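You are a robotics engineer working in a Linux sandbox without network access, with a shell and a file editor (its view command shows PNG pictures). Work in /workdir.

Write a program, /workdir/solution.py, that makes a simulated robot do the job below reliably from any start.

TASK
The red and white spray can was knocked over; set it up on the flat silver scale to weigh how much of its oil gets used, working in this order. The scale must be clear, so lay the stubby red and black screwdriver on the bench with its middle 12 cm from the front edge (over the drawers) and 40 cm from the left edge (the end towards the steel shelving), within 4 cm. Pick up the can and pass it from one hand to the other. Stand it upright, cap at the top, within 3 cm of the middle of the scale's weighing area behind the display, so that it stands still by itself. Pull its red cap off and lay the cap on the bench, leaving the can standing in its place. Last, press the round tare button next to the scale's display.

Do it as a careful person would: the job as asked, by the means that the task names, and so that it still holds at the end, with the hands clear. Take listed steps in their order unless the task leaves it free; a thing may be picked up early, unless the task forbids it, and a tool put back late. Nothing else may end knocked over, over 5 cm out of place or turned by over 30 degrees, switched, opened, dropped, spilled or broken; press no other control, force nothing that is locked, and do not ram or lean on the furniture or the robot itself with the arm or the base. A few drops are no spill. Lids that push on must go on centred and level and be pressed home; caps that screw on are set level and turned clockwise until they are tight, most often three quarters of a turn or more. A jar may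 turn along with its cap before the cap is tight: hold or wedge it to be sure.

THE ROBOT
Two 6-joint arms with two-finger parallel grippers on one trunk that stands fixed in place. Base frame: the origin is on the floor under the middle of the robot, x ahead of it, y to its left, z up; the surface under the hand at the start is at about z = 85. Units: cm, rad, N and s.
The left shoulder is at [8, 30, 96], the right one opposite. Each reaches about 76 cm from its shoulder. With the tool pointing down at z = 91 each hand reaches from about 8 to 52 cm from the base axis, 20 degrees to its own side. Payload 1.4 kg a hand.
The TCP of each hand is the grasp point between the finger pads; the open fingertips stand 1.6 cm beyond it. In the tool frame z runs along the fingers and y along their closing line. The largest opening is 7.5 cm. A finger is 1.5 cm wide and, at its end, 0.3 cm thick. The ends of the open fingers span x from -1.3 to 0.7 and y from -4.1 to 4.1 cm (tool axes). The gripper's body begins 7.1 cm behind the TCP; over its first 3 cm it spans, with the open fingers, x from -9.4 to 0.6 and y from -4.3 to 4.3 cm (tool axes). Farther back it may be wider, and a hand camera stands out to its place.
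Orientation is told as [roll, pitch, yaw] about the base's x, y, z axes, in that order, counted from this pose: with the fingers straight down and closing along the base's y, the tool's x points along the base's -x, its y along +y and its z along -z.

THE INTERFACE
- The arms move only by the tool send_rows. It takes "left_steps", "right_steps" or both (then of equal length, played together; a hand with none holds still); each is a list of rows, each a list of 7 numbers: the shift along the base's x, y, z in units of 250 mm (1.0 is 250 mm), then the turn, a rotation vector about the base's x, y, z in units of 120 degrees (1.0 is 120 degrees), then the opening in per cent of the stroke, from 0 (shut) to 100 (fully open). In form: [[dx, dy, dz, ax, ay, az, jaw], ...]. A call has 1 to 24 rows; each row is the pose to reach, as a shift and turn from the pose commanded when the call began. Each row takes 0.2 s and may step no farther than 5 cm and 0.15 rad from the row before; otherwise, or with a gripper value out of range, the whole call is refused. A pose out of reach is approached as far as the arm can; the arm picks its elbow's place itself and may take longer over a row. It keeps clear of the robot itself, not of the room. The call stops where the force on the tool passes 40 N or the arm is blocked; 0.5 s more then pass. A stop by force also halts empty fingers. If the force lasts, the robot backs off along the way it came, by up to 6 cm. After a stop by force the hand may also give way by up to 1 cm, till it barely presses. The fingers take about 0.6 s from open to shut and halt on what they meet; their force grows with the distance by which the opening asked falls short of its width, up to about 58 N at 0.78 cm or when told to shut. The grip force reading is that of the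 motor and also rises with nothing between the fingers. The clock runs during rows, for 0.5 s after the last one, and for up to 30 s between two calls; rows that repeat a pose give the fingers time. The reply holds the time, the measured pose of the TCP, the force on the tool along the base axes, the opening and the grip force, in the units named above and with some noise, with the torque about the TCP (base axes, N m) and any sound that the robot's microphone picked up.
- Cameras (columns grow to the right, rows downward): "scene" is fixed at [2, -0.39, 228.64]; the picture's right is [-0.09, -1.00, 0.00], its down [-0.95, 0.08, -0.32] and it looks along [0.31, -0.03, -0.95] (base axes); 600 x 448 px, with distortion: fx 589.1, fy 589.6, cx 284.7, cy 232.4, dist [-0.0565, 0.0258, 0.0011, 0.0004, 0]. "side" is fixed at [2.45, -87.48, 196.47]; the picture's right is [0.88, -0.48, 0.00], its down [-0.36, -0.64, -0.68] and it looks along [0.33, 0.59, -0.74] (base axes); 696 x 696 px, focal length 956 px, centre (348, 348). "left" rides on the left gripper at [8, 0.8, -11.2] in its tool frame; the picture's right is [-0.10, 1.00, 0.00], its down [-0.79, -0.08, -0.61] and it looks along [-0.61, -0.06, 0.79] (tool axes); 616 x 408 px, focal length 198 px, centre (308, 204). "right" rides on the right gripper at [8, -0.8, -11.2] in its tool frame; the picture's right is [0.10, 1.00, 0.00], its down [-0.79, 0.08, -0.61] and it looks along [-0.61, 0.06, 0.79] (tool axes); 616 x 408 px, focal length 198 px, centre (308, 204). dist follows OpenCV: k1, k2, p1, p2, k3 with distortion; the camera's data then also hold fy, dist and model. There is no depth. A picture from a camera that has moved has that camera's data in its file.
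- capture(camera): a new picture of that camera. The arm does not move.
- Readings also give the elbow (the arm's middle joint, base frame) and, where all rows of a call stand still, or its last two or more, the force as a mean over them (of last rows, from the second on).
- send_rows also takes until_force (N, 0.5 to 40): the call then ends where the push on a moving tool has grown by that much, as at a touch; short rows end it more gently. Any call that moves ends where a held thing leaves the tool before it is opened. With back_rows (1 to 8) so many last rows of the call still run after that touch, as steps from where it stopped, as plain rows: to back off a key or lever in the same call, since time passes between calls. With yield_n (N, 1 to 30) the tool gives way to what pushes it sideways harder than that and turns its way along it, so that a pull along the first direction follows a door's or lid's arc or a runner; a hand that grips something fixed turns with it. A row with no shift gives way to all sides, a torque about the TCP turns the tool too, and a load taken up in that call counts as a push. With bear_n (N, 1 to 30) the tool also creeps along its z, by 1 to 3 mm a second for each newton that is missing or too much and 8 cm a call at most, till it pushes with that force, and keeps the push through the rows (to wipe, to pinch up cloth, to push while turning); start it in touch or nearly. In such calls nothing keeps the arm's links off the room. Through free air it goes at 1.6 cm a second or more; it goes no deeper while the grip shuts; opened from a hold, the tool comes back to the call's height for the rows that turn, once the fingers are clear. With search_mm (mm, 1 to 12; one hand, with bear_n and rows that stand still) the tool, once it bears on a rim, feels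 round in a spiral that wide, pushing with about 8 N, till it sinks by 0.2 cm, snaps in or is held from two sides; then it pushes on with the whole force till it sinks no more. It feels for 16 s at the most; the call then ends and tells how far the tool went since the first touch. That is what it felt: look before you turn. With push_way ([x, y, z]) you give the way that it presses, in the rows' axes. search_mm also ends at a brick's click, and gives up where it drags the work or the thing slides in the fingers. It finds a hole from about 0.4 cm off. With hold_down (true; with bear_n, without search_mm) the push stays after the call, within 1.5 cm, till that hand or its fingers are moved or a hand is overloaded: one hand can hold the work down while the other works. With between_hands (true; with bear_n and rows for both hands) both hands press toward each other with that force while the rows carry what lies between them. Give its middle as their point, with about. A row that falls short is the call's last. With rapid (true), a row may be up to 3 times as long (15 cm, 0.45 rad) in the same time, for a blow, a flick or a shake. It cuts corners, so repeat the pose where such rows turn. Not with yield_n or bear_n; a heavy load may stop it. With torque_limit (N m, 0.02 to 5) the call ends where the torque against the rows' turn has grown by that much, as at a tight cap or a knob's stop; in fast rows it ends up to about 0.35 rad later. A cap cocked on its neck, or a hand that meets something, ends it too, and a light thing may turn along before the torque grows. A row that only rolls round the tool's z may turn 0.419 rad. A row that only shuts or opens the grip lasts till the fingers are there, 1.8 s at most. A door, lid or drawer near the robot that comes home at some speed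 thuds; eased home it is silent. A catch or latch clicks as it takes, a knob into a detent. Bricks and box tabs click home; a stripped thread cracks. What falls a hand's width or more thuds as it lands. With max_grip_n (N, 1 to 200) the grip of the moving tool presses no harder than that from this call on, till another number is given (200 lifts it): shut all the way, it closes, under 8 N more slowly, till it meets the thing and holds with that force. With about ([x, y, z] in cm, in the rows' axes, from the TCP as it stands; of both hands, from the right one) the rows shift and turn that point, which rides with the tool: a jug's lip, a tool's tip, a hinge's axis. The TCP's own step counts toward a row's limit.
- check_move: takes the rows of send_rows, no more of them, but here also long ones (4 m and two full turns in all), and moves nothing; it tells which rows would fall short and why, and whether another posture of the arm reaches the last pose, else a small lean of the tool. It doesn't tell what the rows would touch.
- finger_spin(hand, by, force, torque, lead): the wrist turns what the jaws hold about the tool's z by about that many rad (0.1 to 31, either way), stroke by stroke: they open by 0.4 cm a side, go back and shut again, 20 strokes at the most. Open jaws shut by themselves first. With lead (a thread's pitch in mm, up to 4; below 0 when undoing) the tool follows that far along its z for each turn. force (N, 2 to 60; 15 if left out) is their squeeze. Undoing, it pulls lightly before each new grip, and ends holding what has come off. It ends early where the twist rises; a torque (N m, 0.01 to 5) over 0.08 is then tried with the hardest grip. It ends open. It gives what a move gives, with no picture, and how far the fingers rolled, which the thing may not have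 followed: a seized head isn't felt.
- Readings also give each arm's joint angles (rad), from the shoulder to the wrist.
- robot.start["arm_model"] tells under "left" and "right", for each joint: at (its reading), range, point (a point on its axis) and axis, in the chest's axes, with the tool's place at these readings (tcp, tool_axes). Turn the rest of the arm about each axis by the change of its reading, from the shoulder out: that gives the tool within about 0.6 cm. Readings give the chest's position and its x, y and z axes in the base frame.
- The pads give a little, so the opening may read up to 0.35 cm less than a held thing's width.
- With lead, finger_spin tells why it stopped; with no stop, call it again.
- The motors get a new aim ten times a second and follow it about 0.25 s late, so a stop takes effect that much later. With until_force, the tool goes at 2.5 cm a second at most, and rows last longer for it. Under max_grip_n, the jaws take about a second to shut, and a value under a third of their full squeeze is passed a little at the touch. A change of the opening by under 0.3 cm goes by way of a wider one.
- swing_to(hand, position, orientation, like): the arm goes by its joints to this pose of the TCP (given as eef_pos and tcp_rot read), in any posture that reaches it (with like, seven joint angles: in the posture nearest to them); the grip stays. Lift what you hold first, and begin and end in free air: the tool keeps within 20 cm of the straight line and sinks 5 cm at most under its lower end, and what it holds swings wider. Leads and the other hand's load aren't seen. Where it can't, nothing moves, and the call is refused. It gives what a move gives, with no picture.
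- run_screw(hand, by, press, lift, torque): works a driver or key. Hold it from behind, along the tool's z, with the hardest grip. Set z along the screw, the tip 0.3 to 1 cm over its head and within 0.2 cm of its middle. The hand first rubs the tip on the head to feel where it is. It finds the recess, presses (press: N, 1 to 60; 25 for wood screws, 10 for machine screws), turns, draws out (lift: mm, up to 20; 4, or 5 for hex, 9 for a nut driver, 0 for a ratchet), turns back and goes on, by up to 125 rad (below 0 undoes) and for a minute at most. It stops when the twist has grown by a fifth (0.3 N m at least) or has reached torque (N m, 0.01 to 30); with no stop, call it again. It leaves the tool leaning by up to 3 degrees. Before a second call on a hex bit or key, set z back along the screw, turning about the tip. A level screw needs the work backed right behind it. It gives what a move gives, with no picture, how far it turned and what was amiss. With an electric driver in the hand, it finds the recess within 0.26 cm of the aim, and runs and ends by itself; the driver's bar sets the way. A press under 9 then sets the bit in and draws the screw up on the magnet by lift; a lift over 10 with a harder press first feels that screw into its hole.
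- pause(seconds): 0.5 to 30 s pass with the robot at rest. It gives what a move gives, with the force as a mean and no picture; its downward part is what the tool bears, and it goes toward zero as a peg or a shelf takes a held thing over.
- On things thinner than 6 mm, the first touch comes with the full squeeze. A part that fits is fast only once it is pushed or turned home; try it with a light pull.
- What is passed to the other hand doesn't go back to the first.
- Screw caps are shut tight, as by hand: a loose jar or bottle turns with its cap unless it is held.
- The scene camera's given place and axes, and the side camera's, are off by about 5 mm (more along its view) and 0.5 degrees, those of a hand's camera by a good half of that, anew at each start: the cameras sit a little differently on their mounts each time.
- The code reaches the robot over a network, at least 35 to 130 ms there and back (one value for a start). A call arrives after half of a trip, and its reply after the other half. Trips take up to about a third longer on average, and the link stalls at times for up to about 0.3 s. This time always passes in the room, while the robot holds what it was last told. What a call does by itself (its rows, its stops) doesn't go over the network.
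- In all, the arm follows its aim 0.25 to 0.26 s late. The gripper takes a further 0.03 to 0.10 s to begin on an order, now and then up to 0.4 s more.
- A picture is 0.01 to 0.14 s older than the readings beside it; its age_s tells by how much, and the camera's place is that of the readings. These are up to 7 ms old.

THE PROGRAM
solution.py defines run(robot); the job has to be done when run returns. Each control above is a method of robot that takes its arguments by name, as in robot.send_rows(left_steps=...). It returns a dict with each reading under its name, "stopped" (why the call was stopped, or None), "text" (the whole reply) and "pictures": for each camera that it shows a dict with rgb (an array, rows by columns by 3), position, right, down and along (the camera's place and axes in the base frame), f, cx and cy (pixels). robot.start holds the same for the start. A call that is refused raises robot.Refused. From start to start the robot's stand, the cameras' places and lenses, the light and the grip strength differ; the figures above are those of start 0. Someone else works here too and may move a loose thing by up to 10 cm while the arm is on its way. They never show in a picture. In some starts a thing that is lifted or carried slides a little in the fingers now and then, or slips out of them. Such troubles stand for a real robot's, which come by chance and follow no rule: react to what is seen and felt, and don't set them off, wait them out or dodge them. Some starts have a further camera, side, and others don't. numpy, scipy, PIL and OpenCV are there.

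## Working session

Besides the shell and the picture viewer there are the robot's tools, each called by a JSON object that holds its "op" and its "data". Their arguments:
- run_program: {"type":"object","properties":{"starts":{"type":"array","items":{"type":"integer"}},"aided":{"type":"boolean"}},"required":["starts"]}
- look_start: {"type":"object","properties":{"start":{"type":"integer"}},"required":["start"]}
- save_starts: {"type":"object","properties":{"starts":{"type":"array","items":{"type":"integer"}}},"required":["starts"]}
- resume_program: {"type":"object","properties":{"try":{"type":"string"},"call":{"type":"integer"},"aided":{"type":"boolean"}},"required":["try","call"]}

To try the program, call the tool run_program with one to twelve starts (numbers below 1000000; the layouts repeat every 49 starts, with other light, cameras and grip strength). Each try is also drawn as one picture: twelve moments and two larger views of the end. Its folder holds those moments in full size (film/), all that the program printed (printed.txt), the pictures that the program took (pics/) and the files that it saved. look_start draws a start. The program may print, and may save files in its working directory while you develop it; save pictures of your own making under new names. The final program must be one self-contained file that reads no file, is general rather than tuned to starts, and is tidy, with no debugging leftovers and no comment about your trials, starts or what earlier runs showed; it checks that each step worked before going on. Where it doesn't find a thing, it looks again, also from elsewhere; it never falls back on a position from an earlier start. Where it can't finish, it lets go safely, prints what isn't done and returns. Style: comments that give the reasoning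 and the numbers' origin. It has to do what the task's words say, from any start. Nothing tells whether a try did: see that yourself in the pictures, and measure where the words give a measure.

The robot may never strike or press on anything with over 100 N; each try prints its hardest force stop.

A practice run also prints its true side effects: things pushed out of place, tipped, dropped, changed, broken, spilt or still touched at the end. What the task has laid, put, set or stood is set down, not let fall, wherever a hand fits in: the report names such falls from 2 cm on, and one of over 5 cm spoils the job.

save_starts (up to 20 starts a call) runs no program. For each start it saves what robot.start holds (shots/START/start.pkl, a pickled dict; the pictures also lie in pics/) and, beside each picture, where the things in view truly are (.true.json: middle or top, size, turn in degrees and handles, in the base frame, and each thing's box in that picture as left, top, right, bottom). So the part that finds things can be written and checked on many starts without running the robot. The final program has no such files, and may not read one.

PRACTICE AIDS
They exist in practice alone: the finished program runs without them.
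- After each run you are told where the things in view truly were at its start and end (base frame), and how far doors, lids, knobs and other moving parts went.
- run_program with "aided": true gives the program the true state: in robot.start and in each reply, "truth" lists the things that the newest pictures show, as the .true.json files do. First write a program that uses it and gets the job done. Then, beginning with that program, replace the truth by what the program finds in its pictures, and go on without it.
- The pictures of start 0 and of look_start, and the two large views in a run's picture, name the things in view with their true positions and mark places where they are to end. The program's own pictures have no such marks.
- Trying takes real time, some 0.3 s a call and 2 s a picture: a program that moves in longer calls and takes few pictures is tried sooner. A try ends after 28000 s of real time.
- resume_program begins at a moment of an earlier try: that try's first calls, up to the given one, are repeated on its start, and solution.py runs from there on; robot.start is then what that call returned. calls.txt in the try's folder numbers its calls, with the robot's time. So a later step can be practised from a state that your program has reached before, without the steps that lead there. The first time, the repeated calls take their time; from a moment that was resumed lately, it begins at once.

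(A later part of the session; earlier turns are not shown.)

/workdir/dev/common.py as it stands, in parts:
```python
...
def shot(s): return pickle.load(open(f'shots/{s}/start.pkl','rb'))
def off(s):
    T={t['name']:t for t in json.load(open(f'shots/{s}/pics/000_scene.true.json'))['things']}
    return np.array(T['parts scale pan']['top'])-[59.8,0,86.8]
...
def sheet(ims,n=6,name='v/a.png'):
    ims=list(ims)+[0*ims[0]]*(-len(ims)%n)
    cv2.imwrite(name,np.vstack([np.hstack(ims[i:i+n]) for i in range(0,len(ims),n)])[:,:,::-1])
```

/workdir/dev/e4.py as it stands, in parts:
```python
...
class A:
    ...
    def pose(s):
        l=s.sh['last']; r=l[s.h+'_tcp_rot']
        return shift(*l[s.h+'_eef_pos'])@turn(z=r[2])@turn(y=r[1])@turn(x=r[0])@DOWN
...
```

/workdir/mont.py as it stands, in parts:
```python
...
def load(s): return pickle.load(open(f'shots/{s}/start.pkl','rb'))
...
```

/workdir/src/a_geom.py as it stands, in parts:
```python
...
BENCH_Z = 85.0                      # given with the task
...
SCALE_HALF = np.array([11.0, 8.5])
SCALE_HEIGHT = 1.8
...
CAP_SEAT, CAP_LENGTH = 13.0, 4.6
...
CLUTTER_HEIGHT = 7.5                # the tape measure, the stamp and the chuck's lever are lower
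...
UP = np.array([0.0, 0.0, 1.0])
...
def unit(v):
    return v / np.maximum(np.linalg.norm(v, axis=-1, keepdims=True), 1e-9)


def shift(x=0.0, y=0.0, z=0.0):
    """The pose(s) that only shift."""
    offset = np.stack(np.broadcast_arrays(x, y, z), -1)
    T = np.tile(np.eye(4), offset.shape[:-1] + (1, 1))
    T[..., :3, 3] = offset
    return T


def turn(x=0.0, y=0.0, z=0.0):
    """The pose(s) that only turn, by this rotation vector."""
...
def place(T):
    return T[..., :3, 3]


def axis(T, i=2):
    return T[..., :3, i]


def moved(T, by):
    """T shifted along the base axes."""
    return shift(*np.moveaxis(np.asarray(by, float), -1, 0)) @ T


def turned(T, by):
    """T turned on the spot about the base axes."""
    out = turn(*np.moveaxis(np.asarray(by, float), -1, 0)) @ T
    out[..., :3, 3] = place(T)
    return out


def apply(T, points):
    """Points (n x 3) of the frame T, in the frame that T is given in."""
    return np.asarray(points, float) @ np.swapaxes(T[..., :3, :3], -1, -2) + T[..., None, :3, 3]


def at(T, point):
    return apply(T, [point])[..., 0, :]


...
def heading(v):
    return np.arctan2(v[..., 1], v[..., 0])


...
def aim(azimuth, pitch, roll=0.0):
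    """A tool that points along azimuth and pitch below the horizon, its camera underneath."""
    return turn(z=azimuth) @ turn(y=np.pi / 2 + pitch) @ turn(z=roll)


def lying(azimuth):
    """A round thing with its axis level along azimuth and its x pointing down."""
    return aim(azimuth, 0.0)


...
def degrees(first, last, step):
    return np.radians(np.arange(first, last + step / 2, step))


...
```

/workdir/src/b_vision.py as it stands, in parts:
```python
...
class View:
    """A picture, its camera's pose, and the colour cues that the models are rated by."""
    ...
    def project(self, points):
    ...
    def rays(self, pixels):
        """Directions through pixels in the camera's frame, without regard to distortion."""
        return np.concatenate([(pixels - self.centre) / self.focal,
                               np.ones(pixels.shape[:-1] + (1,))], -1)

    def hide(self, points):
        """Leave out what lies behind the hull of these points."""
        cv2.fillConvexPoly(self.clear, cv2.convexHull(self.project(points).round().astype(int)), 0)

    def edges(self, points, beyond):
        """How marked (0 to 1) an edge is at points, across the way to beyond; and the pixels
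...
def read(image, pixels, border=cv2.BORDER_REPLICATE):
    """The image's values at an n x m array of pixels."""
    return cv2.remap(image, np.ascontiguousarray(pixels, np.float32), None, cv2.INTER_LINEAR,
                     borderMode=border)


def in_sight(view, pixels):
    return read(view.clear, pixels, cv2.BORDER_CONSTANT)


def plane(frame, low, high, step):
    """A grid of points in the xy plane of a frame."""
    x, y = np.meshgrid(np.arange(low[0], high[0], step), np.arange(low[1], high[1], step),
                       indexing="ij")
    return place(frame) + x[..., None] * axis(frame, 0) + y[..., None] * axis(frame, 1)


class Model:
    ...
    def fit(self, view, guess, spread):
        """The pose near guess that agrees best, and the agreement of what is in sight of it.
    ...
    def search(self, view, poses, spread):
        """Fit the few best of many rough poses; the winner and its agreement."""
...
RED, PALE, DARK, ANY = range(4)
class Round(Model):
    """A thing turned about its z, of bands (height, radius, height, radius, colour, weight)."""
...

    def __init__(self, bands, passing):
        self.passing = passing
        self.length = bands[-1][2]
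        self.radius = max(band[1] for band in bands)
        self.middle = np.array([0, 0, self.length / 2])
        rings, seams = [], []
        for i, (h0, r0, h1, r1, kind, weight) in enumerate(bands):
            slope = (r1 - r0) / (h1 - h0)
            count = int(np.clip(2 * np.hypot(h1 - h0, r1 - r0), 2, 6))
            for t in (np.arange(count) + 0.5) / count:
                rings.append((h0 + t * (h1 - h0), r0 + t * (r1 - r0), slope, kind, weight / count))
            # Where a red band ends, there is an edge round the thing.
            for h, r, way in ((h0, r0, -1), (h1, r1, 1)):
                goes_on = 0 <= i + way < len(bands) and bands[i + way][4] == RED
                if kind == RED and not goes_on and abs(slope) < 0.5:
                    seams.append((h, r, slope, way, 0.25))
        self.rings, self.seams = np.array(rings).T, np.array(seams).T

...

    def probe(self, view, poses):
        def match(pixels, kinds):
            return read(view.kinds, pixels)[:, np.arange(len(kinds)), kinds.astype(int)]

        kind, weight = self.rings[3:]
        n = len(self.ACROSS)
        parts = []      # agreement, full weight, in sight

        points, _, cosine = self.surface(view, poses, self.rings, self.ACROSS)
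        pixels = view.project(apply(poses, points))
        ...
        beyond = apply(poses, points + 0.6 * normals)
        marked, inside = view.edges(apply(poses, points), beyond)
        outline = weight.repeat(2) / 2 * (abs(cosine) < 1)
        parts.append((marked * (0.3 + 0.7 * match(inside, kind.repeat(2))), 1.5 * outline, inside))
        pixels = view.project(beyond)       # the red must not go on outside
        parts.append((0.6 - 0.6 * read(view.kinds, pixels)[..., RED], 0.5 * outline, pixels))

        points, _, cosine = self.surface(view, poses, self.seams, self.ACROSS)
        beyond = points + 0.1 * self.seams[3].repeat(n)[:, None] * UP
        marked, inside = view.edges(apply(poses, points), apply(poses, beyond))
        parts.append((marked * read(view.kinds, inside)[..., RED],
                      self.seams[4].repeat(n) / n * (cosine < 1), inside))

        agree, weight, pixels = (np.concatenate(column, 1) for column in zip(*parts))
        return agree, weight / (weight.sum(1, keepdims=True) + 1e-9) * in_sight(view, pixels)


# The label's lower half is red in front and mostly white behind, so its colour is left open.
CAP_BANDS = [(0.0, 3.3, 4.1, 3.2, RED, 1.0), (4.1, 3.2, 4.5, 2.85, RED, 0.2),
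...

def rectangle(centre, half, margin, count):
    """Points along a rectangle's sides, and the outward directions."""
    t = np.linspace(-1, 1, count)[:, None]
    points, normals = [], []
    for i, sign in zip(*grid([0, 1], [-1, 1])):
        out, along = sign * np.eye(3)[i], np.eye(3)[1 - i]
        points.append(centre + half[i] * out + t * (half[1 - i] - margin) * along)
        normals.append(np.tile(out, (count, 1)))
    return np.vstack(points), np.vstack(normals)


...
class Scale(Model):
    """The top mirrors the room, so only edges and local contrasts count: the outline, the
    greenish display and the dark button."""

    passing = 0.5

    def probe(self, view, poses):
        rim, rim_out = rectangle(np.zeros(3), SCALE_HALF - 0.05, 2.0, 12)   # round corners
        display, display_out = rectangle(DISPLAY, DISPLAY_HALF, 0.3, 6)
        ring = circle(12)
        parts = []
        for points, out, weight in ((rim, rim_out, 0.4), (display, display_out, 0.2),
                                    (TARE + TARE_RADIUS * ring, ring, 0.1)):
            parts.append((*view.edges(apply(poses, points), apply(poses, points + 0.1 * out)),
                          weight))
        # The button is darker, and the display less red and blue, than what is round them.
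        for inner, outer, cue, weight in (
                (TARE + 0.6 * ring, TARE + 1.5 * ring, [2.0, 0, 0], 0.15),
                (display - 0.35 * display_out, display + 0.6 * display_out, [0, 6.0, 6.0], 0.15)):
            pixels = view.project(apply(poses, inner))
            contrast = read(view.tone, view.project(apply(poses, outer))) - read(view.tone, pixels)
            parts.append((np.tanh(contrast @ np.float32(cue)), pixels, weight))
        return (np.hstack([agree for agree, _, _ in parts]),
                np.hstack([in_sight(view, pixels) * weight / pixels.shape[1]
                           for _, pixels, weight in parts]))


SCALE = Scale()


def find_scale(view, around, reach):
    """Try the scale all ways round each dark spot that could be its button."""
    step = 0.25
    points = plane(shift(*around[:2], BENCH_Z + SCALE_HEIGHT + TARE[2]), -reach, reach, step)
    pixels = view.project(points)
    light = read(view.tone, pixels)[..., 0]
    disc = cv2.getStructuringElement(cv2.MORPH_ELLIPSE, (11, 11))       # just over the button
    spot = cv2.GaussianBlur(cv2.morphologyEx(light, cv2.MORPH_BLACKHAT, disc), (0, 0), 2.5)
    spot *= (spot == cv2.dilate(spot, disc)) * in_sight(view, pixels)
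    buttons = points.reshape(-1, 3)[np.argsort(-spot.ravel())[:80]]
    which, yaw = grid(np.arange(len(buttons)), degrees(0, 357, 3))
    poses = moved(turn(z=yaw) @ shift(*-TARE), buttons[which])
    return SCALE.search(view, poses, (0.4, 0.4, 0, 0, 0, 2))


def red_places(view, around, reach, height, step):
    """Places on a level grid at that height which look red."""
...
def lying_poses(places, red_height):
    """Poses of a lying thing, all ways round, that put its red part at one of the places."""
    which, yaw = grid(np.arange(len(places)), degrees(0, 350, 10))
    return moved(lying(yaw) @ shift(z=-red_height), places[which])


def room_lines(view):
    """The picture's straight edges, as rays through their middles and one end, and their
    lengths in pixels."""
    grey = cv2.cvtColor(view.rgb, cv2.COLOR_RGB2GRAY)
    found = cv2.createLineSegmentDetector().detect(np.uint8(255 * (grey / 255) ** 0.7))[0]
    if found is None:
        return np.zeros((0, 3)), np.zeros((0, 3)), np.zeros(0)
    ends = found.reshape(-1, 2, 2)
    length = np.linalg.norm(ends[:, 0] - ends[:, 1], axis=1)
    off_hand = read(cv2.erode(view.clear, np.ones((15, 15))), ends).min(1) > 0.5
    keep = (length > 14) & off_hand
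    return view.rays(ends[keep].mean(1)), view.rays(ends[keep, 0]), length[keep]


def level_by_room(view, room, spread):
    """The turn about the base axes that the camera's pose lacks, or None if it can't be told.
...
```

View /workdir/v/a.png

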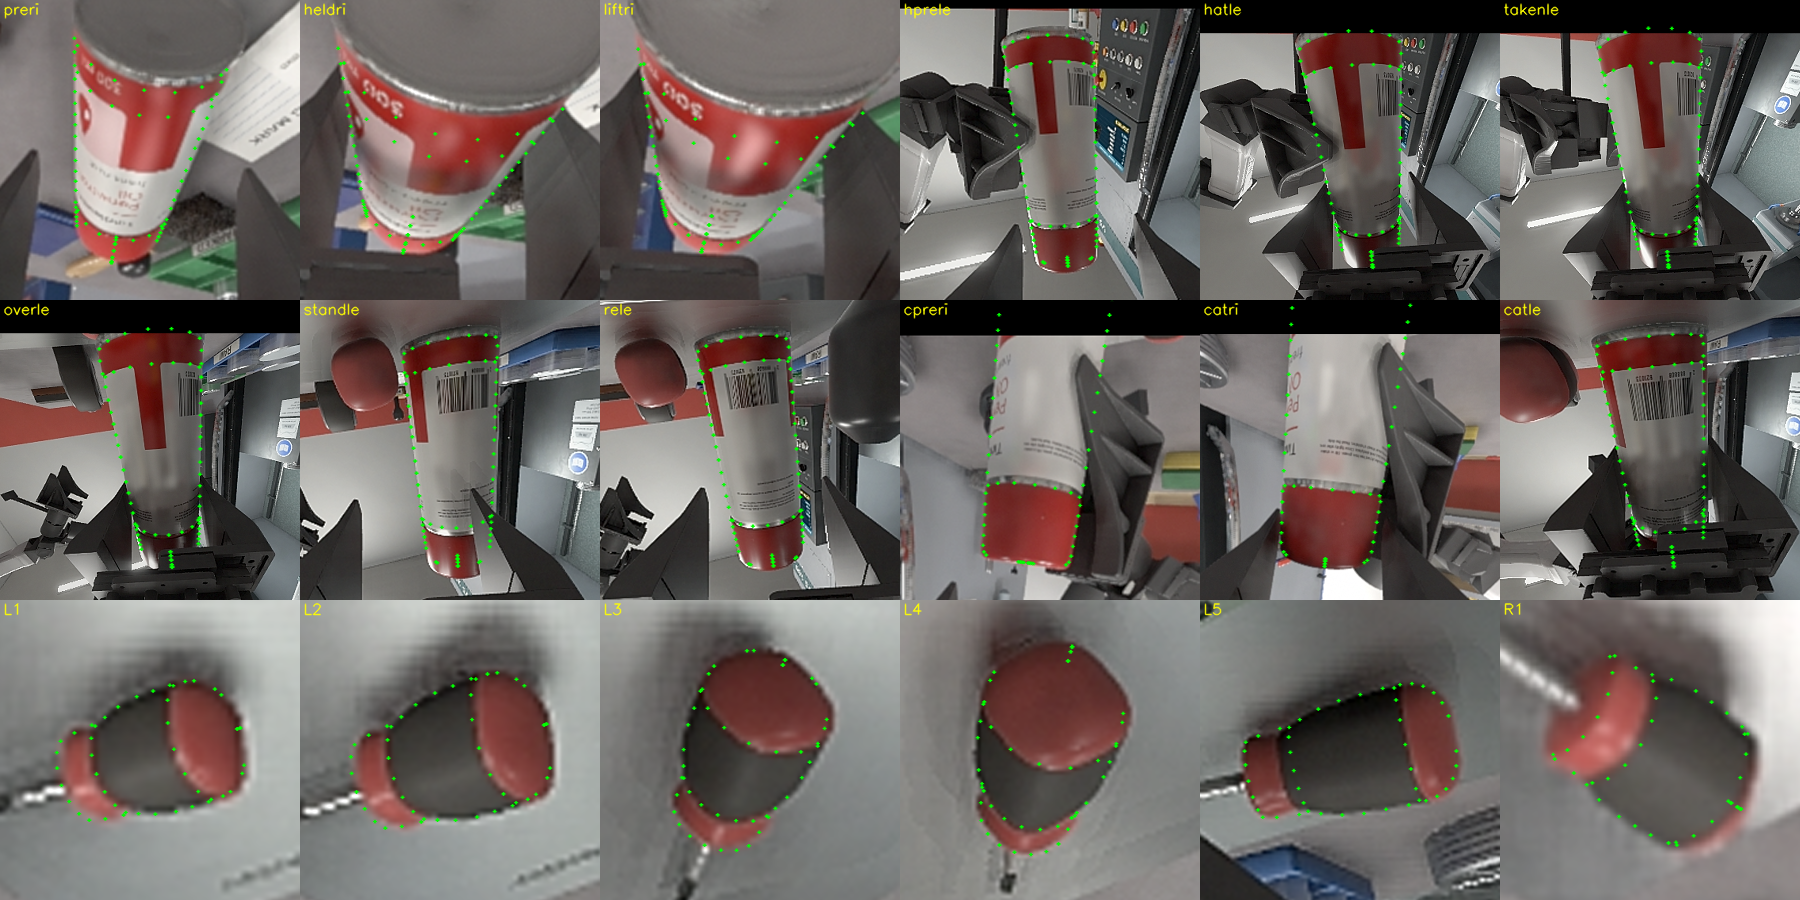

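```bash
cd /workdir; cat > dev/t2.py <<'E'
exec(open('src/a_geom.py').read()+open('src/b_vision.py').read()+open('dev/common.py').read())
def mk(l):
    v=View(l['pic']); h=l['cam']
    if h not in('left','right'): return v
    r=l['last'][h+'_tcp_rot']; H=shift(*l['last'][h+'_eef_pos'])@turn(z=r[2])@turn(y=r[1])@turn(x=r[0])@turn(y=np.pi)
    w=l['last'][h+'_grip_width']/2
    for s in(1,-1): v.hide(apply(H,np.array([[.7,w,1.6],[-.9,w,1.6],[.7,w+2.9,-4.5],[.7,w+2.9,-6.6],[-9.4,w,-5.5],[-9.4,w+2.9,-6.6]])*[1,s,1]))
    v.hide(apply(H,[[x,y,z] for x in(-9.4,.6) for y in(-4.3,4.3) for z in(-6.5,-12)]))
    wv=level_by_room(v,np.eye(4),np.radians([3,3,3]))
    if wv is not None: v.pose=turned(H,wv)@np.linalg.inv(H)@v.pose
    return v
def tune(make,p,data,spread,rounds=3):
    p=np.array(p,float)
    for it in range(rounds):
        m=make(p); data=[(v,m.fit(v,T,spread)[0]) for v,T in data]
        def f(p):
            m=make(p); s=[]
            for v,T in data:
                a,w=m.probe(v,T[None]); s.append((a*w).sum()/w.sum())
            return np.mean(s)
        for k in range(2):
          for i in range(len(p)):
            c=np.arange(-.2,.21,.025); s=[f(p+d*np.eye(len(p))[i]) for d in c]; p[i]+=c[np.argmax(s)]
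        print(p,f(p))
    return data
if __name__=='__main__':
  data=[]
  for s in(0,4,7):
    L={l['tag']:l for l in pickle.load(open(f'runs/005_start{s}/log.pkl','rb'))}
    for tag in 'L1 L2 L3 L4 L5 R0 R1 R3'.split():
        v=mk(L[tag]); S,sc=SCALE.fit(v,shift(*(off(s)+[58,0,86.8])),(.6,.6,.6,.4,.4,.5)); print(tag,'%.2f'%sc,place(S)-off(s)-[58,0,86.8],end=' | ')
        data.append((v,S@moved(lying(-np.pi/2),[-.2,4.75,1.65])))
    print()
  tune(lambda p:Round([(0,.3,.15,p[0],RED,.2),(.15,p[0],.5,p[1],RED,.3),(.5,p[1],p[2],p[3],RED,.3),(p[2],p[3],2.4,p[4],DARK,.6),(2.4,p[4],p[5],p[6],DARK,.5),(p[5],p[7],p[8],p[7],RED,.6)],.5),[1.1,1.65,.9,1.78,1.75,4.1,1.3,1.3,5.1],data,(.02,.02,.02,.2,.2,0),2)
  L={l['tag']:l for l in pickle.load(open('runs/006_start0/log.pkl','rb'))}; data=[]
  for tag in 'preri hprele hatle takenle standle rele cpreri catri standsi'.split():
    l=L[tag]; v=mk(l); tr={t['name']:np.array(t.get('centre',0)) for t in l['truth']}; a=unit(tr['lid']-tr['penetrating oil can'])
    data.append((v,moved(aim(heading(a),-np.arcsin(a[2])),tr['penetrating oil can']-8.1*a)))
  mkc=lambda p:Round([(0,p[0],.3,p[0],ANY,.1),(p[1],p[2],p[3],p[2],RED,.7),(p[3],p[2],6.2,p[2],ANY,.5),(6.2,p[2],12.6,p[2],PALE,.7),(13,p[4],p[5],p[6],RED,1),(p[5],p[6],17.55,p[7],RED,.2)],.5)
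  tune(mkc,[3.3,.4,3.22,1.7,3.22,17.1,3.1,2.8],data,(.6,.6,.6,2,2,0),4)
E
python3 dev/t2.py
cat > dev/t3.py <<'E'
exec(open('src/a_geom.py').read()+open('src/b_vision.py').read()+open('dev/common.py').read())
# finger outline: for given (x,z) on the finger, find y of the edge
for name,pts,y0 in(('outer',[(.65,z) for z in(1.3,.8,0,-.8,-1.5,-2.5,-3.5)],[4.1,4.2,4.4,4.6,4.8,5.3,5.8]),('inner',[(-.9,1.5),(-1.6,.9),(-2.4,0),(-3.2,-.9),(-4.2,-2)],[3.75]*5)):
  for h in('left','right'):
    res=[]
    for s in range(40):
        d=shot(s); v=View(d['pictures'][h]); r=d[h+'_tcp_rot']; H=shift(*d[h+'_eef_pos'])@turn(z=r[2])@turn(y=r[1])@turn(x=r[0])@turn(y=np.pi); row=[]
        for sg in(1,-1):
            dy=np.arange(-.7,.7,.01); P=np.array([[[x,sg*(y+e),z] for e in dy] for (x,z),y in zip(pts,y0)])
            li=read(v.tone,v.project(apply(H,P.reshape(-1,3)).reshape(P.shape)))[...,0]; li=np.exp(li); g=(li[:,14:]-li[:,:-14])*(1 if name=='outer' else -1)
            row.append(np.array(y0)+dy[7:-7][g.argmax(1)])
        res.append(row)
    res=np.array(res); print(name,h,np.median(res.mean(1),0),'asym',np.median(res[:,0]-res[:,1],0)/2,'sd',(res[:,0]-res[:,1])[:,2].std()/2)
for h in('left','right'):
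    res=[]
    for s in range(40):
        d=shot(s); v=View(d['pictures'][h]); r=d[h+'_tcp_rot']; H=shift(*d[h+'_eef_pos'])@turn(z=r[2])@turn(y=r[1])@turn(x=r[0])@turn(y=np.pi)
        z=np.arange(.5,2.7,.01)
        for sg in(1,-1):
            P=np.array([[[.65,sg*y,e] for e in z] for y in np.arange(3.4,4.4,.05)])
            li=np.exp(read(v.tone,v.project(apply(H,P.reshape(-1,3)).reshape(P.shape)))[...,0]).min(0); res.append(z[12:-12][(li[24:]-li[:-24]).argmax()])
    print('tip',h,np.median(res),np.std(res), np.linalg.inv(H)@v.pose[:,3])
E
python3 dev/t3.py
```

```text
L1 0.54 [ 0.38 -0.25 -0.07] | L2 0.55 [ 0.36 -0.24  0.05] | L3 0.59 [ 0.22 -0.41 -0.07] | L4 0.58 [ 0.18 -0.2  -0.05] | L5 0.50 [ 0.15 -0.44 -0.15] | R0 0.52 [-0.42 -0.12  0.06] | R1 0.48 [-0.37  0.09  0.13] | R3 0.57 [-0.3  -0.35  0.22] | 
L1 0.52 [ 0.33 -0.47  0.95] | L2 0.54 [ 0.31 -0.63  0.86] | L3 0.57 [-0.27 -0.79  0.65] | L4 0.58 [-0.12 -0.6   0.73] | L5 0.52 [-0.36 -1.22  0.75] | R0 0.55 [-0.24  0.18  0.47] | R1 0.53 [-0.29  0.3   0.42] | R3 0.60 [-0.35  0.03  0.45] | 
L1 0.49 [0.08 0.62 0.25] | L2 0.51 [0.11 0.45 0.21] | L3 0.53 [0.32 0.49 0.38] | L4 0.54 [ 0.45  0.43 -0.01] | L5 0.49 [0.07 0.09 0.11] | R0 0.44 [0.36 0.18 0.17] | R1 0.41 [0.36 0.25 0.4 ] | R3 0.53 [0.18 0.37 0.49] | 
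[0.78 1.3  0.95 1.75 1.7  4.07 1.35 1.07 5.15] 0.5552765834362257
[0.55 1.12 0.92 1.73 1.7  4.07 1.35 1.07 5.15] 0.5745504404159248
[ 3.3   0.5   3.22  1.67  3.22 16.95  3.1   2.8 ] 0.6410565480693854
[ 3.32  0.5   3.22  1.67  3.22 16.95  3.1   2.8 ] 0.6425346451061453
[ 3.32  0.5   3.22  1.67  3.22 16.95  3.1   2.8 ] 0.642652221042072
[ 3.32  0.5   3.22  1.67  3.22 16.95  3.1   2.8 ] 0.6426500320432371
outer left [4.07 4.11 4.25 4.4  4.59 5.04 5.49] asym [ 0.04 -0.   -0.    0.   -0.02 -0.01  0.01] sd 0.13903214556353513
outer right [4.09 4.11 4.25 4.35 4.5  5.16 5.58] asym [-0.04  0.01  0.05  0.1   0.06 -0.05 -0.09] sd 0.21147399367298117
inner left [3.85 3.87 3.89 3.95 4.03] asym [-0.04 -0.03 -0.05 -0.03 -0.06] sd 0.13892893867009867
inner right [3.87 3.91 3.92 3.96 4.01] asym [0.04 0.05 0.02 0.02 0.1 ] sd 0.21782873863427685
tip left 1.4650000000000007 0.338596736546589 [  7.99   0.81 -11.19   1.  ]
tip right 1.3200000000000007 0.3631525161691713 [  7.94  -0.8  -11.24   1.  ]
```

```bash
cd /workdir; python3 - <<'E'
import re
s=open('src/b_vision.py').read()
a=s.index("# The label's lower half"); b=s.index("def rectangle")
s=s[:a]+'''# Profiles measured in close pictures. The lower half of the can's label is red in front and
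# mostly white behind, so its colour is left open, like that of the bare metal foot.
CAP_BANDS = [(0.0, 3.22, 3.95, 3.1, RED, 1.0), (3.95, 3.1, 4.55, 2.8, RED, 0.2),
             (4.55, 2.8, CAP_LENGTH, 0.5, RED, 0.2)]
BODY_BANDS = [(0.0, 3.3, 0.3, 3.3, ANY, 0.1), (0.5, 3.22, 1.67, 3.22, RED, 0.7),
              (1.67, 3.22, 6.2, 3.22, ANY, 0.5), (6.2, 3.22, 12.6, 3.22, PALE, 0.7)]
CAN = Round(BODY_BANDS + [(h0 + CAP_SEAT, r0, h1 + CAP_SEAT, *rest)
                          for h0, r0, h1, *rest in CAP_BANDS])
CAP = Round(CAP_BANDS)
HANDLE = Round([(0.0, 0.3, 0.5, 1.25, RED, 0.4), (0.5, 1.25, 0.92, 1.73, RED, 0.4),
                (0.92, 1.73, 2.4, 1.7, DARK, 0.6), (2.4, 1.7, 4.07, 1.35, DARK, 0.5),
                (4.07, 1.15, 5.15, 1.1, RED, 0.6)])


'''+s[b:]
s=s.replace("""    def __init__(self, bands, passing):
        self.passing = passing
""","""    def __init__(self, bands):
""")
s=s.replace("""            # Where a red band ends, there is an edge round the thing.
            for h, r, way in ((h0, r0, -1), (h1, r1, 1)):
                goes_on = 0 <= i + way < len(bands) and bands[i + way][4] == RED
                if kind == RED and not goes_on and abs(slope) < 0.5:
                    seams.append((h, r, slope, way, 0.25))
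""","""            # An edge runs round the thing where its red ends, and round a flat foot.
            for h, r, way in ((h0, r0, -1), (h1, r1, 1)):
                goes_on = 0 <= i + way < len(bands) and bands[i + way][4] == RED
                if r > 1 and (h == 0 or kind == RED and not goes_on):
                    seams.append((h, r, slope, kind, way))
""")
s=s.replace("""        beyond = points + 0.1 * self.seams[3].repeat(n)[:, None] * UP
        marked, inside = view.edges(apply(poses, points), apply(poses, beyond))
        parts.append((marked * read(view.kinds, inside)[..., RED],
                      self.seams[4].repeat(n) / n * (cosine < 1), inside))
""","""        kind, way = self.seams[3:].repeat(n, axis=1)
        marked, inside = view.edges(apply(poses, points),
                                    apply(poses, points + 0.1 * way[:, None] * UP))
        parts.append((marked * match(inside, kind), 0.25 / n * (cosine < 1), inside))
""")
s=s.replace('''        """Directions through pixels in the camera's frame, without regard to distortion."""
        return np.concatenate([(pixels - self.centre) / self.focal,
                               np.ones(pixels.shape[:-1] + (1,))], -1)
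''','''        """Directions through n pixels, in the camera's frame."""
        flat = (pixels - self.centre) / self.focal
        if self.dist is not None and len(flat):
            flat = cv2.undistortPoints(flat[:, None], np.eye(3), np.float64(self.dist))[:, 0]
        return np.c_[flat, np.ones(len(flat))]
''')
s=s.replace("""    passing = 0.5

    def probe(self, view, poses):
        rim""","""    def probe(self, view, poses):
        rim""")
s=s.replace('''SCALE = Scale()
''','''class Fingers(Model):
    """The outline of the fully open fingers as their own camera sees it, in the tool frame."""

    OUTER = [(0.65, y, z) for y, z in ((4.11, 0.8), (4.18, 0.4), (4.25, 0.0), (4.38, -0.8),
                                       (4.56, -1.5), (5.08, -2.5), (5.52, -3.5))]
    INNER = [(-0.9, 3.86, 1.5), (-1.6, 3.89, 0.9), (-2.4, 3.91, 0.0), (-3.2, 3.96, -0.9),
             (-4.2, 4.02, -2.0)]
    TIP = [(0.65, 3.9, 1.45)]

    def probe(self, view, poses):
        points = np.array(self.OUTER + self.INNER + self.TIP)
        out = np.array([(0, 1, 0.3)] * len(self.OUTER) + [(0, -1, 0)] * len(self.INNER) + [UP])
        points, out = (np.vstack([a, a * [1, -1, 1]]) for a in (points, out))
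        marked, inside = view.edges(apply(poses, points), apply(poses, points + 0.1 * out))
        outside = view.project(apply(poses, points + 0.15 * out))
        darker = read(view.tone, inside)[..., 0] < read(view.tone, outside)[..., 0]
        return marked * darker, np.full(marked.shape, 1 / len(points))


SCALE, FINGERS = Scale(), Fingers()
''')
s=s.replace('''def room_lines(view):''','''def first_long_edge(view, frame, reach, width):
    """How far along the x of a frame on the bench the first edge lies that runs right across a
    strip from y = width[0] to width[1]; None if there is none. Things on the bench are too
    short to pass for one."""
    step = 0.2
    pixels = view.project(plane(frame, (0, width[0]), (reach, width[1]), step))
    tone = cv2.blur(read(view.tone, pixels), (15, 1))       # grain averages out along the edge
    seen = cv2.erode(in_sight(view, pixels), np.ones((9, 19))) > 0.5
    jump = np.linalg.norm(tone[4:] - tone[:-4], axis=-1)
    strength = np.array([np.percentile(row[ok], 25) if ok.sum() * step > 11 else np.nan
                         for row, ok in zip(jump, seen[2:-2])])
    if np.isnan(strength).all():
        return None
    marked = np.flatnonzero(strength > max(0.04, 3.5 * np.nanpercentile(strength, 30)))
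    if not len(marked):
        return None
    return (marked[0] + np.nanargmax(strength[marked[0]:marked[0] + 5]) + 2) * step


class Heights:
    """How high things may stand at each place, from a picture from above. It has no depth, so
    all that is not bare bench, or is out of sight, is taken to be as high as the tallest."""

    STEP, LOW, HIGH = 0.5, np.array([10.0, -90.0]), np.array([100.0, 90.0])

    def __init__(self, view, scale):
        self.points = plane(shift(z=BENCH_Z + 1.5), self.LOW, self.HIGH, self.STEP)
        pixels = view.project(self.points)
        tone = cv2.GaussianBlur(read(view.tone, pixels), (0, 0), 0.8)
        outside = (abs((self.points - place(scale)) @ scale[:3, :2]) - SCALE_HALF).max(-1)
        bench = np.median(tone[(outside > 2) & (outside < 10)], axis=0)
        edge = np.linalg.norm(cv2.morphologyEx(tone, cv2.MORPH_GRADIENT, np.ones((3, 3))), axis=-1)
        thing = ((edge > 0.22) | (abs(tone - bench) > [0.6, 0.25, 0.25]).any(-1)) & (outside > 1.8)
        thing = np.uint8(thing | (in_sight(view, pixels) < 0.5))
        thing = cv2.morphologyEx(thing, cv2.MORPH_OPEN, np.ones((2, 2)))
        thing = cv2.morphologyEx(thing, cv2.MORPH_CLOSE, np.ones((7, 7)))
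        self.top = np.float32(BENCH_Z + CLUTTER_HEIGHT * thing)
        self.top[outside < 0] = BENCH_Z + SCALE_HEIGHT

    def mark(self, thing, length, radius, top):
        """Enter the height of a known round thing, or of the surface that it has left."""
        for point in apply(thing, np.linspace(0, length, 12)[:, None] * UP):
            self.top[np.linalg.norm(self.points[..., :2] - point[:2], axis=-1) < radius] = top

    def near(self, points, radius):
        """The greatest height within radius of each point."""
        size = 2 * round(radius / self.STEP) + 1
        top = cv2.dilate(self.top, cv2.getStructuringElement(cv2.MORPH_ELLIPSE, (size, size)))
        index = np.clip(np.round((points[..., :2] - self.LOW) / self.STEP).astype(int),
                        0, np.array(top.shape) - 1)
        return top[index[..., 0], index[..., 1]]

    def gap(self, points, radius):
        """How far the lowest of each set of points is above what stands within radius."""
        return (points[..., 2] - self.near(points, radius)).min(-1)


def room_lines(view):''')
s=s.replace("-reach, reach, step)","(-reach,) * 2, (reach,) * 2, step)")
open('src/b_vision.py','w').write(s)
E
cat > dev/t4.py <<'E'
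exec(open('src/a_geom.py').read()+open('src/b_vision.py').read()+open('dev/common.py').read())
ims=[]
for s in range(40):
    d=shot(s); o=off(s); v=View(d['pictures']['scene']); t0=time.time()
    w=level_by_room(v,np.eye(4),np.radians([.3,.3,8])); room=turn(z=-w[2])
    S,sc=find_scale(v,np.array([58,0]),38); e=place(S)-o-[58,0,86.8]; t1=time.time()
    C,cs=CAN.search(v,lying_poses(red_places(v,np.array([58,-20]),45,88.3,1.2),15.3),(0,.6,.6,5,0,0)); t2=time.time()
    D,ds=HANDLE.search(v,lying_poses(red_places(v,place(S),25,88.5,.5),4.6),(0,.4,.4,8,0,0))
    f=first_long_edge(v,moved(room@turn(z=np.pi),place(S)*[1,1,0]+[-14,0,85]),35,(-15,15))
    fr=place(S)[0]-14-f if f else 33+o[0]
    l=first_long_edge(v,moved(room@turn(z=np.pi/2),[fr,place(S)[1]+35,85]),50,(-28,-2))
    m=''
    for h in('left','right'):
        hv=View(d['pictures'][h]); r=d[h+'_tcp_rot']; H=shift(*d[h+'_eef_pos'])@turn(z=r[2])@turn(y=r[1])@turn(x=r[0])@turn(y=np.pi)
        F,fs=FINGERS.fit(hv,H,(.25,.25,.25,0,0,0)); m+=' %.2f'%fs
    print(s,'yaw %.1f'%np.degrees(w[2]),'S %.2f'%sc,e[:2],'C %.2f'%cs,(at(C,[0,0,8.1])-o-e)[:2]-[59.4,-32.6],'%.0f'%np.degrees(heading(axis(C))),'D %.2f'%ds,(at(D,[0,0,4.75])-o-e)[:2]-[57.8,0],'%.0f'%np.degrees(heading(axis(D))),'fr',f and '%.1f'%(fr-o[0]-e[0]),'le',l and '%.1f'%(l+35),m)
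    if s in(0,3,4,13,19,30):
        Hm=Heights(v,S); im=read(v.rgb,v.project(Hm.points)); im[Hm.top>90,2]=200; ims.append(cv2.resize(im[::-1,::-1][:,30:330],None,fx=2,fy=2))
print(t1-t0,t2-t1); sheet(ims,3)
E
python3 dev/t4.py
```

```text
0 yaw 0.0 S 0.57 [-0.89  1.48] C 0.71 [-0.01 -0.29] -60 D 0.57 [-0.1  -0.17] -94 fr 32.2 le 35.4  0.67 0.55
1 yaw -0.1 S 0.66 [-0.62  0.97] C 0.71 [0.08 0.21] -60 D 0.58 [-0.02 -0.12] -90 fr 32.8 le 59.2  0.69 0.61
2 yaw -0.0 S 0.62 [-1.73 -0.71] C 0.74 [0.07 0.01] -60 D 0.54 [ 0.06 -0.06] -91 fr 32.6 le 37.8  0.71 0.63
3 yaw 0.1 S 0.60 [ 0.6  -1.83] C 0.52 [ 0.21 -0.27] -61 D 0.60 [-0.01 -0.06] -91 fr 32.6 le 42.4  0.68 0.49
4 yaw 0.3 S 0.74 [-0.55 -0.35] C 0.71 [-0.21 -0.04] -60 D 0.59 [ 0.08 -0.05] -90 fr 32.6 le 35.8  0.69 0.58
5 yaw 0.3 S 0.58 [0.66 0.11] C 0.69 [ 0.02 -0.58] -60 D 0.56 [-0.07 -0.14] -93 fr 32.4 le 39.8  0.67 0.62
6 yaw -0.1 S 0.60 [-0.87  0.19] C 0.73 [ 0.11 -0.08] -60 D 0.54 [-0.11 -0.06] -93 fr 32.6 le None  0.67 0.64
7 yaw -0.3 S 0.58 [ 0.58 -0.15] C 0.71 [ 0.19 -0.08] -60 D 0.50 [-0.03 -0.1 ] -91 fr 32.6 le 59.4  0.71 0.58
8 yaw 0.2 S 0.56 [-0.49 -0.78] C 0.60 [ 0.13 -0.17] -62 D 0.49 [-0.01 -0.05] -92 fr 32.6 le 47.6  0.66 0.49
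9 yaw 0.1 S 0.65 [0.3  0.43] C 0.63 [ 0.   -0.12] -60 D 0.62 [-0.05 -0.11] -92 fr 32.6 le None  0.68 0.58
10 yaw -0.6 S 0.59 [-0.79  0.16] C 0.73 [0.37 0.02] -60 D 0.52 [-0.01 -0.13] -91 fr 32.6 le 38.2  0.69 0.62
11 yaw 0.4 S 0.58 [-0.11 -0.09] C 0.64 [ 0.17 -0.16] -61 D 0.57 [-0.13 -0.12] -93 fr 32.6 le 35.8  0.67 0.67
12 yaw -0.4 S 0.73 [-0.65 -0.64] C 0.71 [ 0.25 -0.06] -60 D 0.57 [ 0.05 -0.04] -90 fr 32.6 le 36.8  0.68 0.64
13 yaw -0.1 S 0.55 [1.21 0.47] C 0.68 [ 0.25 -0.3 ] -60 D 0.50 [ 0.08 -0.04] -89 fr 32.6 le 37.6  0.67 0.51
14 yaw -0.2 S 0.63 [0.27 0.32] C 0.63 [ 0.21 -0.06] -60 D 0.61 [-0.07 -0.09] -92 fr 32.8 le None  0.63 0.53
15 yaw -0.2 S 0.63 [-0.72  0.62] C 0.69 [ 0.27 -0.39] -60 D 0.62 [-0.01 -0.1 ] -91 fr 32.6 le None  0.65 0.59
16 yaw -0.1 S 0.55 [-0.18 -0.28] C 0.64 [ 0.05 -0.28] -59 D 0.54 [-0.19 -0.06] -93 fr 32.4 le 35.4  0.73 0.62
17 yaw 0.1 S 0.68 [1.49 0.17] C 0.71 [-0.13  0.35] -60 D 0.62 [-0.07 -0.08] -91 fr 33.0 le 35.6  0.65 0.60
18 yaw 0.3 S 0.56 [0.94 0.81] C 0.56 [-0.27 -0.64] -59 D 0.60 [-0.05 -0.12] -93 fr 32.4 le 40.0  0.61 0.49
19 yaw 0.2 S 0.59 [-0.77 -0.56] C 0.55 [ 0.01 -0.53] -60 D 0.57 [-0.1  -0.08] -94 fr 32.4 le 37.0  0.70 0.58
20 yaw -0.2 S 0.57 [-0.44  1.24] C 0.72 [ 0.21 -0.26] -60 D 0.55 [-0.06 -0.06] -93 fr 32.6 le 39.4  0.66 0.61
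21 yaw 0.1 S 0.63 [-1.88 -0.88] C 0.67 [ 0.24 -0.73] -61 D 0.58 [-0.13 -0.06] -94 fr 32.4 le 35.8  0.64 0.64
22 yaw 0.2 S 0.67 [0.11 0.6 ] C 0.72 [-0.03 -0.28] -60 D 0.50 [ 0.14 -0.05] -90 fr 32.4 le 48.2  0.63 0.60
23 yaw 0.2 S 0.56 [-1.24  0.59] C 0.50 [ 0.18 -0.31] -62 D 0.57 [-0.14 -0.05] -94 fr 32.4 le 43.2  0.64 0.45
24 yaw -0.3 S 0.63 [-0.37  0.22] C 0.56 [ 0.11 -0.03] -59 D 0.63 [-0.1  -0.13] -92 fr 32.6 le 35.4  0.69 0.58
25 yaw 0.2 S 0.64 [0.07 0.6 ] C 0.72 [-0.04 -0.03] -60 D 0.51 [ 0.11 -0.06] -90 fr 32.6 le 37.4  0.72 0.64
26 yaw 0.5 S 0.61 [-0.26 -0.75] C 0.56 [-0.01 -0.52] -61 D 0.62 [-0.13 -0.08] -94 fr 32.4 le 36.8  0.69 0.61
27 yaw -0.4 S 0.60 [-0.08 -0.13] C 0.52 [ 0.31 -0.02] -61 D 0.60 [-0.1  -0.09] -92 fr 32.6 le 43.6  0.67 0.52
28 yaw -0.2 S 0.66 [-0.3  -0.29] C 0.66 [ 0.24 -0.33] -59 D 0.60 [ 0.05 -0.05] -90 fr 32.4 le 35.6  0.69 0.57
29 yaw 0.0 S 0.67 [-0.42  0.41] C 0.72 [-0.01 -0.07] -61 D 0.62 [-0.02 -0.09] -91 fr 32.6 le 35.4  0.69 0.58
30 yaw 0.1 S 0.60 [-0.66 -0.29] C 0.72 [-0.1  -0.01] -60 D 0.50 [ 0.08 -0.11] -89 fr 32.6 le 46.2  0.70 0.59
31 yaw -0.1 S 0.55 [ 0.27 -1.18] C 0.61 [ 0.35 -0.27] -61 D 0.53 [ 0.01 -0.07] -90 fr 32.8 le 44.2  0.66 0.51
32 yaw -0.3 S 0.66 [-0.77 -0.73] C 0.73 [ 0.15 -0.03] -60 D 0.53 [ 0.06 -0.09] -90 fr 32.6 le 36.2  0.68 0.57
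33 yaw 0.1 S 0.60 [-0.49 -0.42] C 0.69 [ 0.2 -0.3] -60 D 0.60 [-0.1  -0.08] -93 fr 32.6 le 36.4  0.66 0.64
34 yaw 0.2 S 0.63 [ 0.45 -0.67] C 0.73 [-0.08 -0.04] -61 D 0.52 [ 0.04 -0.11] -91 fr 32.6 le 59.8  0.67 0.63
35 yaw 0.1 S 0.57 [-0.21 -0.44] C 0.55 [-0.   -0.34] -59 D 0.60 [-0.03 -0.09] -92 fr 32.6 le 39.2  0.65 0.46
36 yaw 0.6 S 0.61 [0.66 0.8 ] C 0.73 [-0.29 -0.2 ] -60 D 0.49 [ 0.04 -0.07] -91 fr 32.6 le 37.2  0.69 0.59
37 yaw 0.6 S 0.68 [-0.64  0.12] C 0.72 [-0.31  0.08] -60 D 0.51 [ 0.11 -0.11] -89 fr 32.6 le 37.6  0.66 0.57
38 yaw 0.2 S 0.62 [-0.28  0.57] C 0.52 [-0.05 -0.21] -61 D 0.62 [-0.03 -0.09] -92 fr 32.6 le 41.0  0.66 0.51
39 yaw 0.5 S 0.65 [-0.47 -0.35] C 0.66 [-0.19 -0.18] -61 D 0.63 [-0.15 -0.12] -92 fr 32.6 le None  0.67 0.53
0.47997331619262695 0.941002368927002
```

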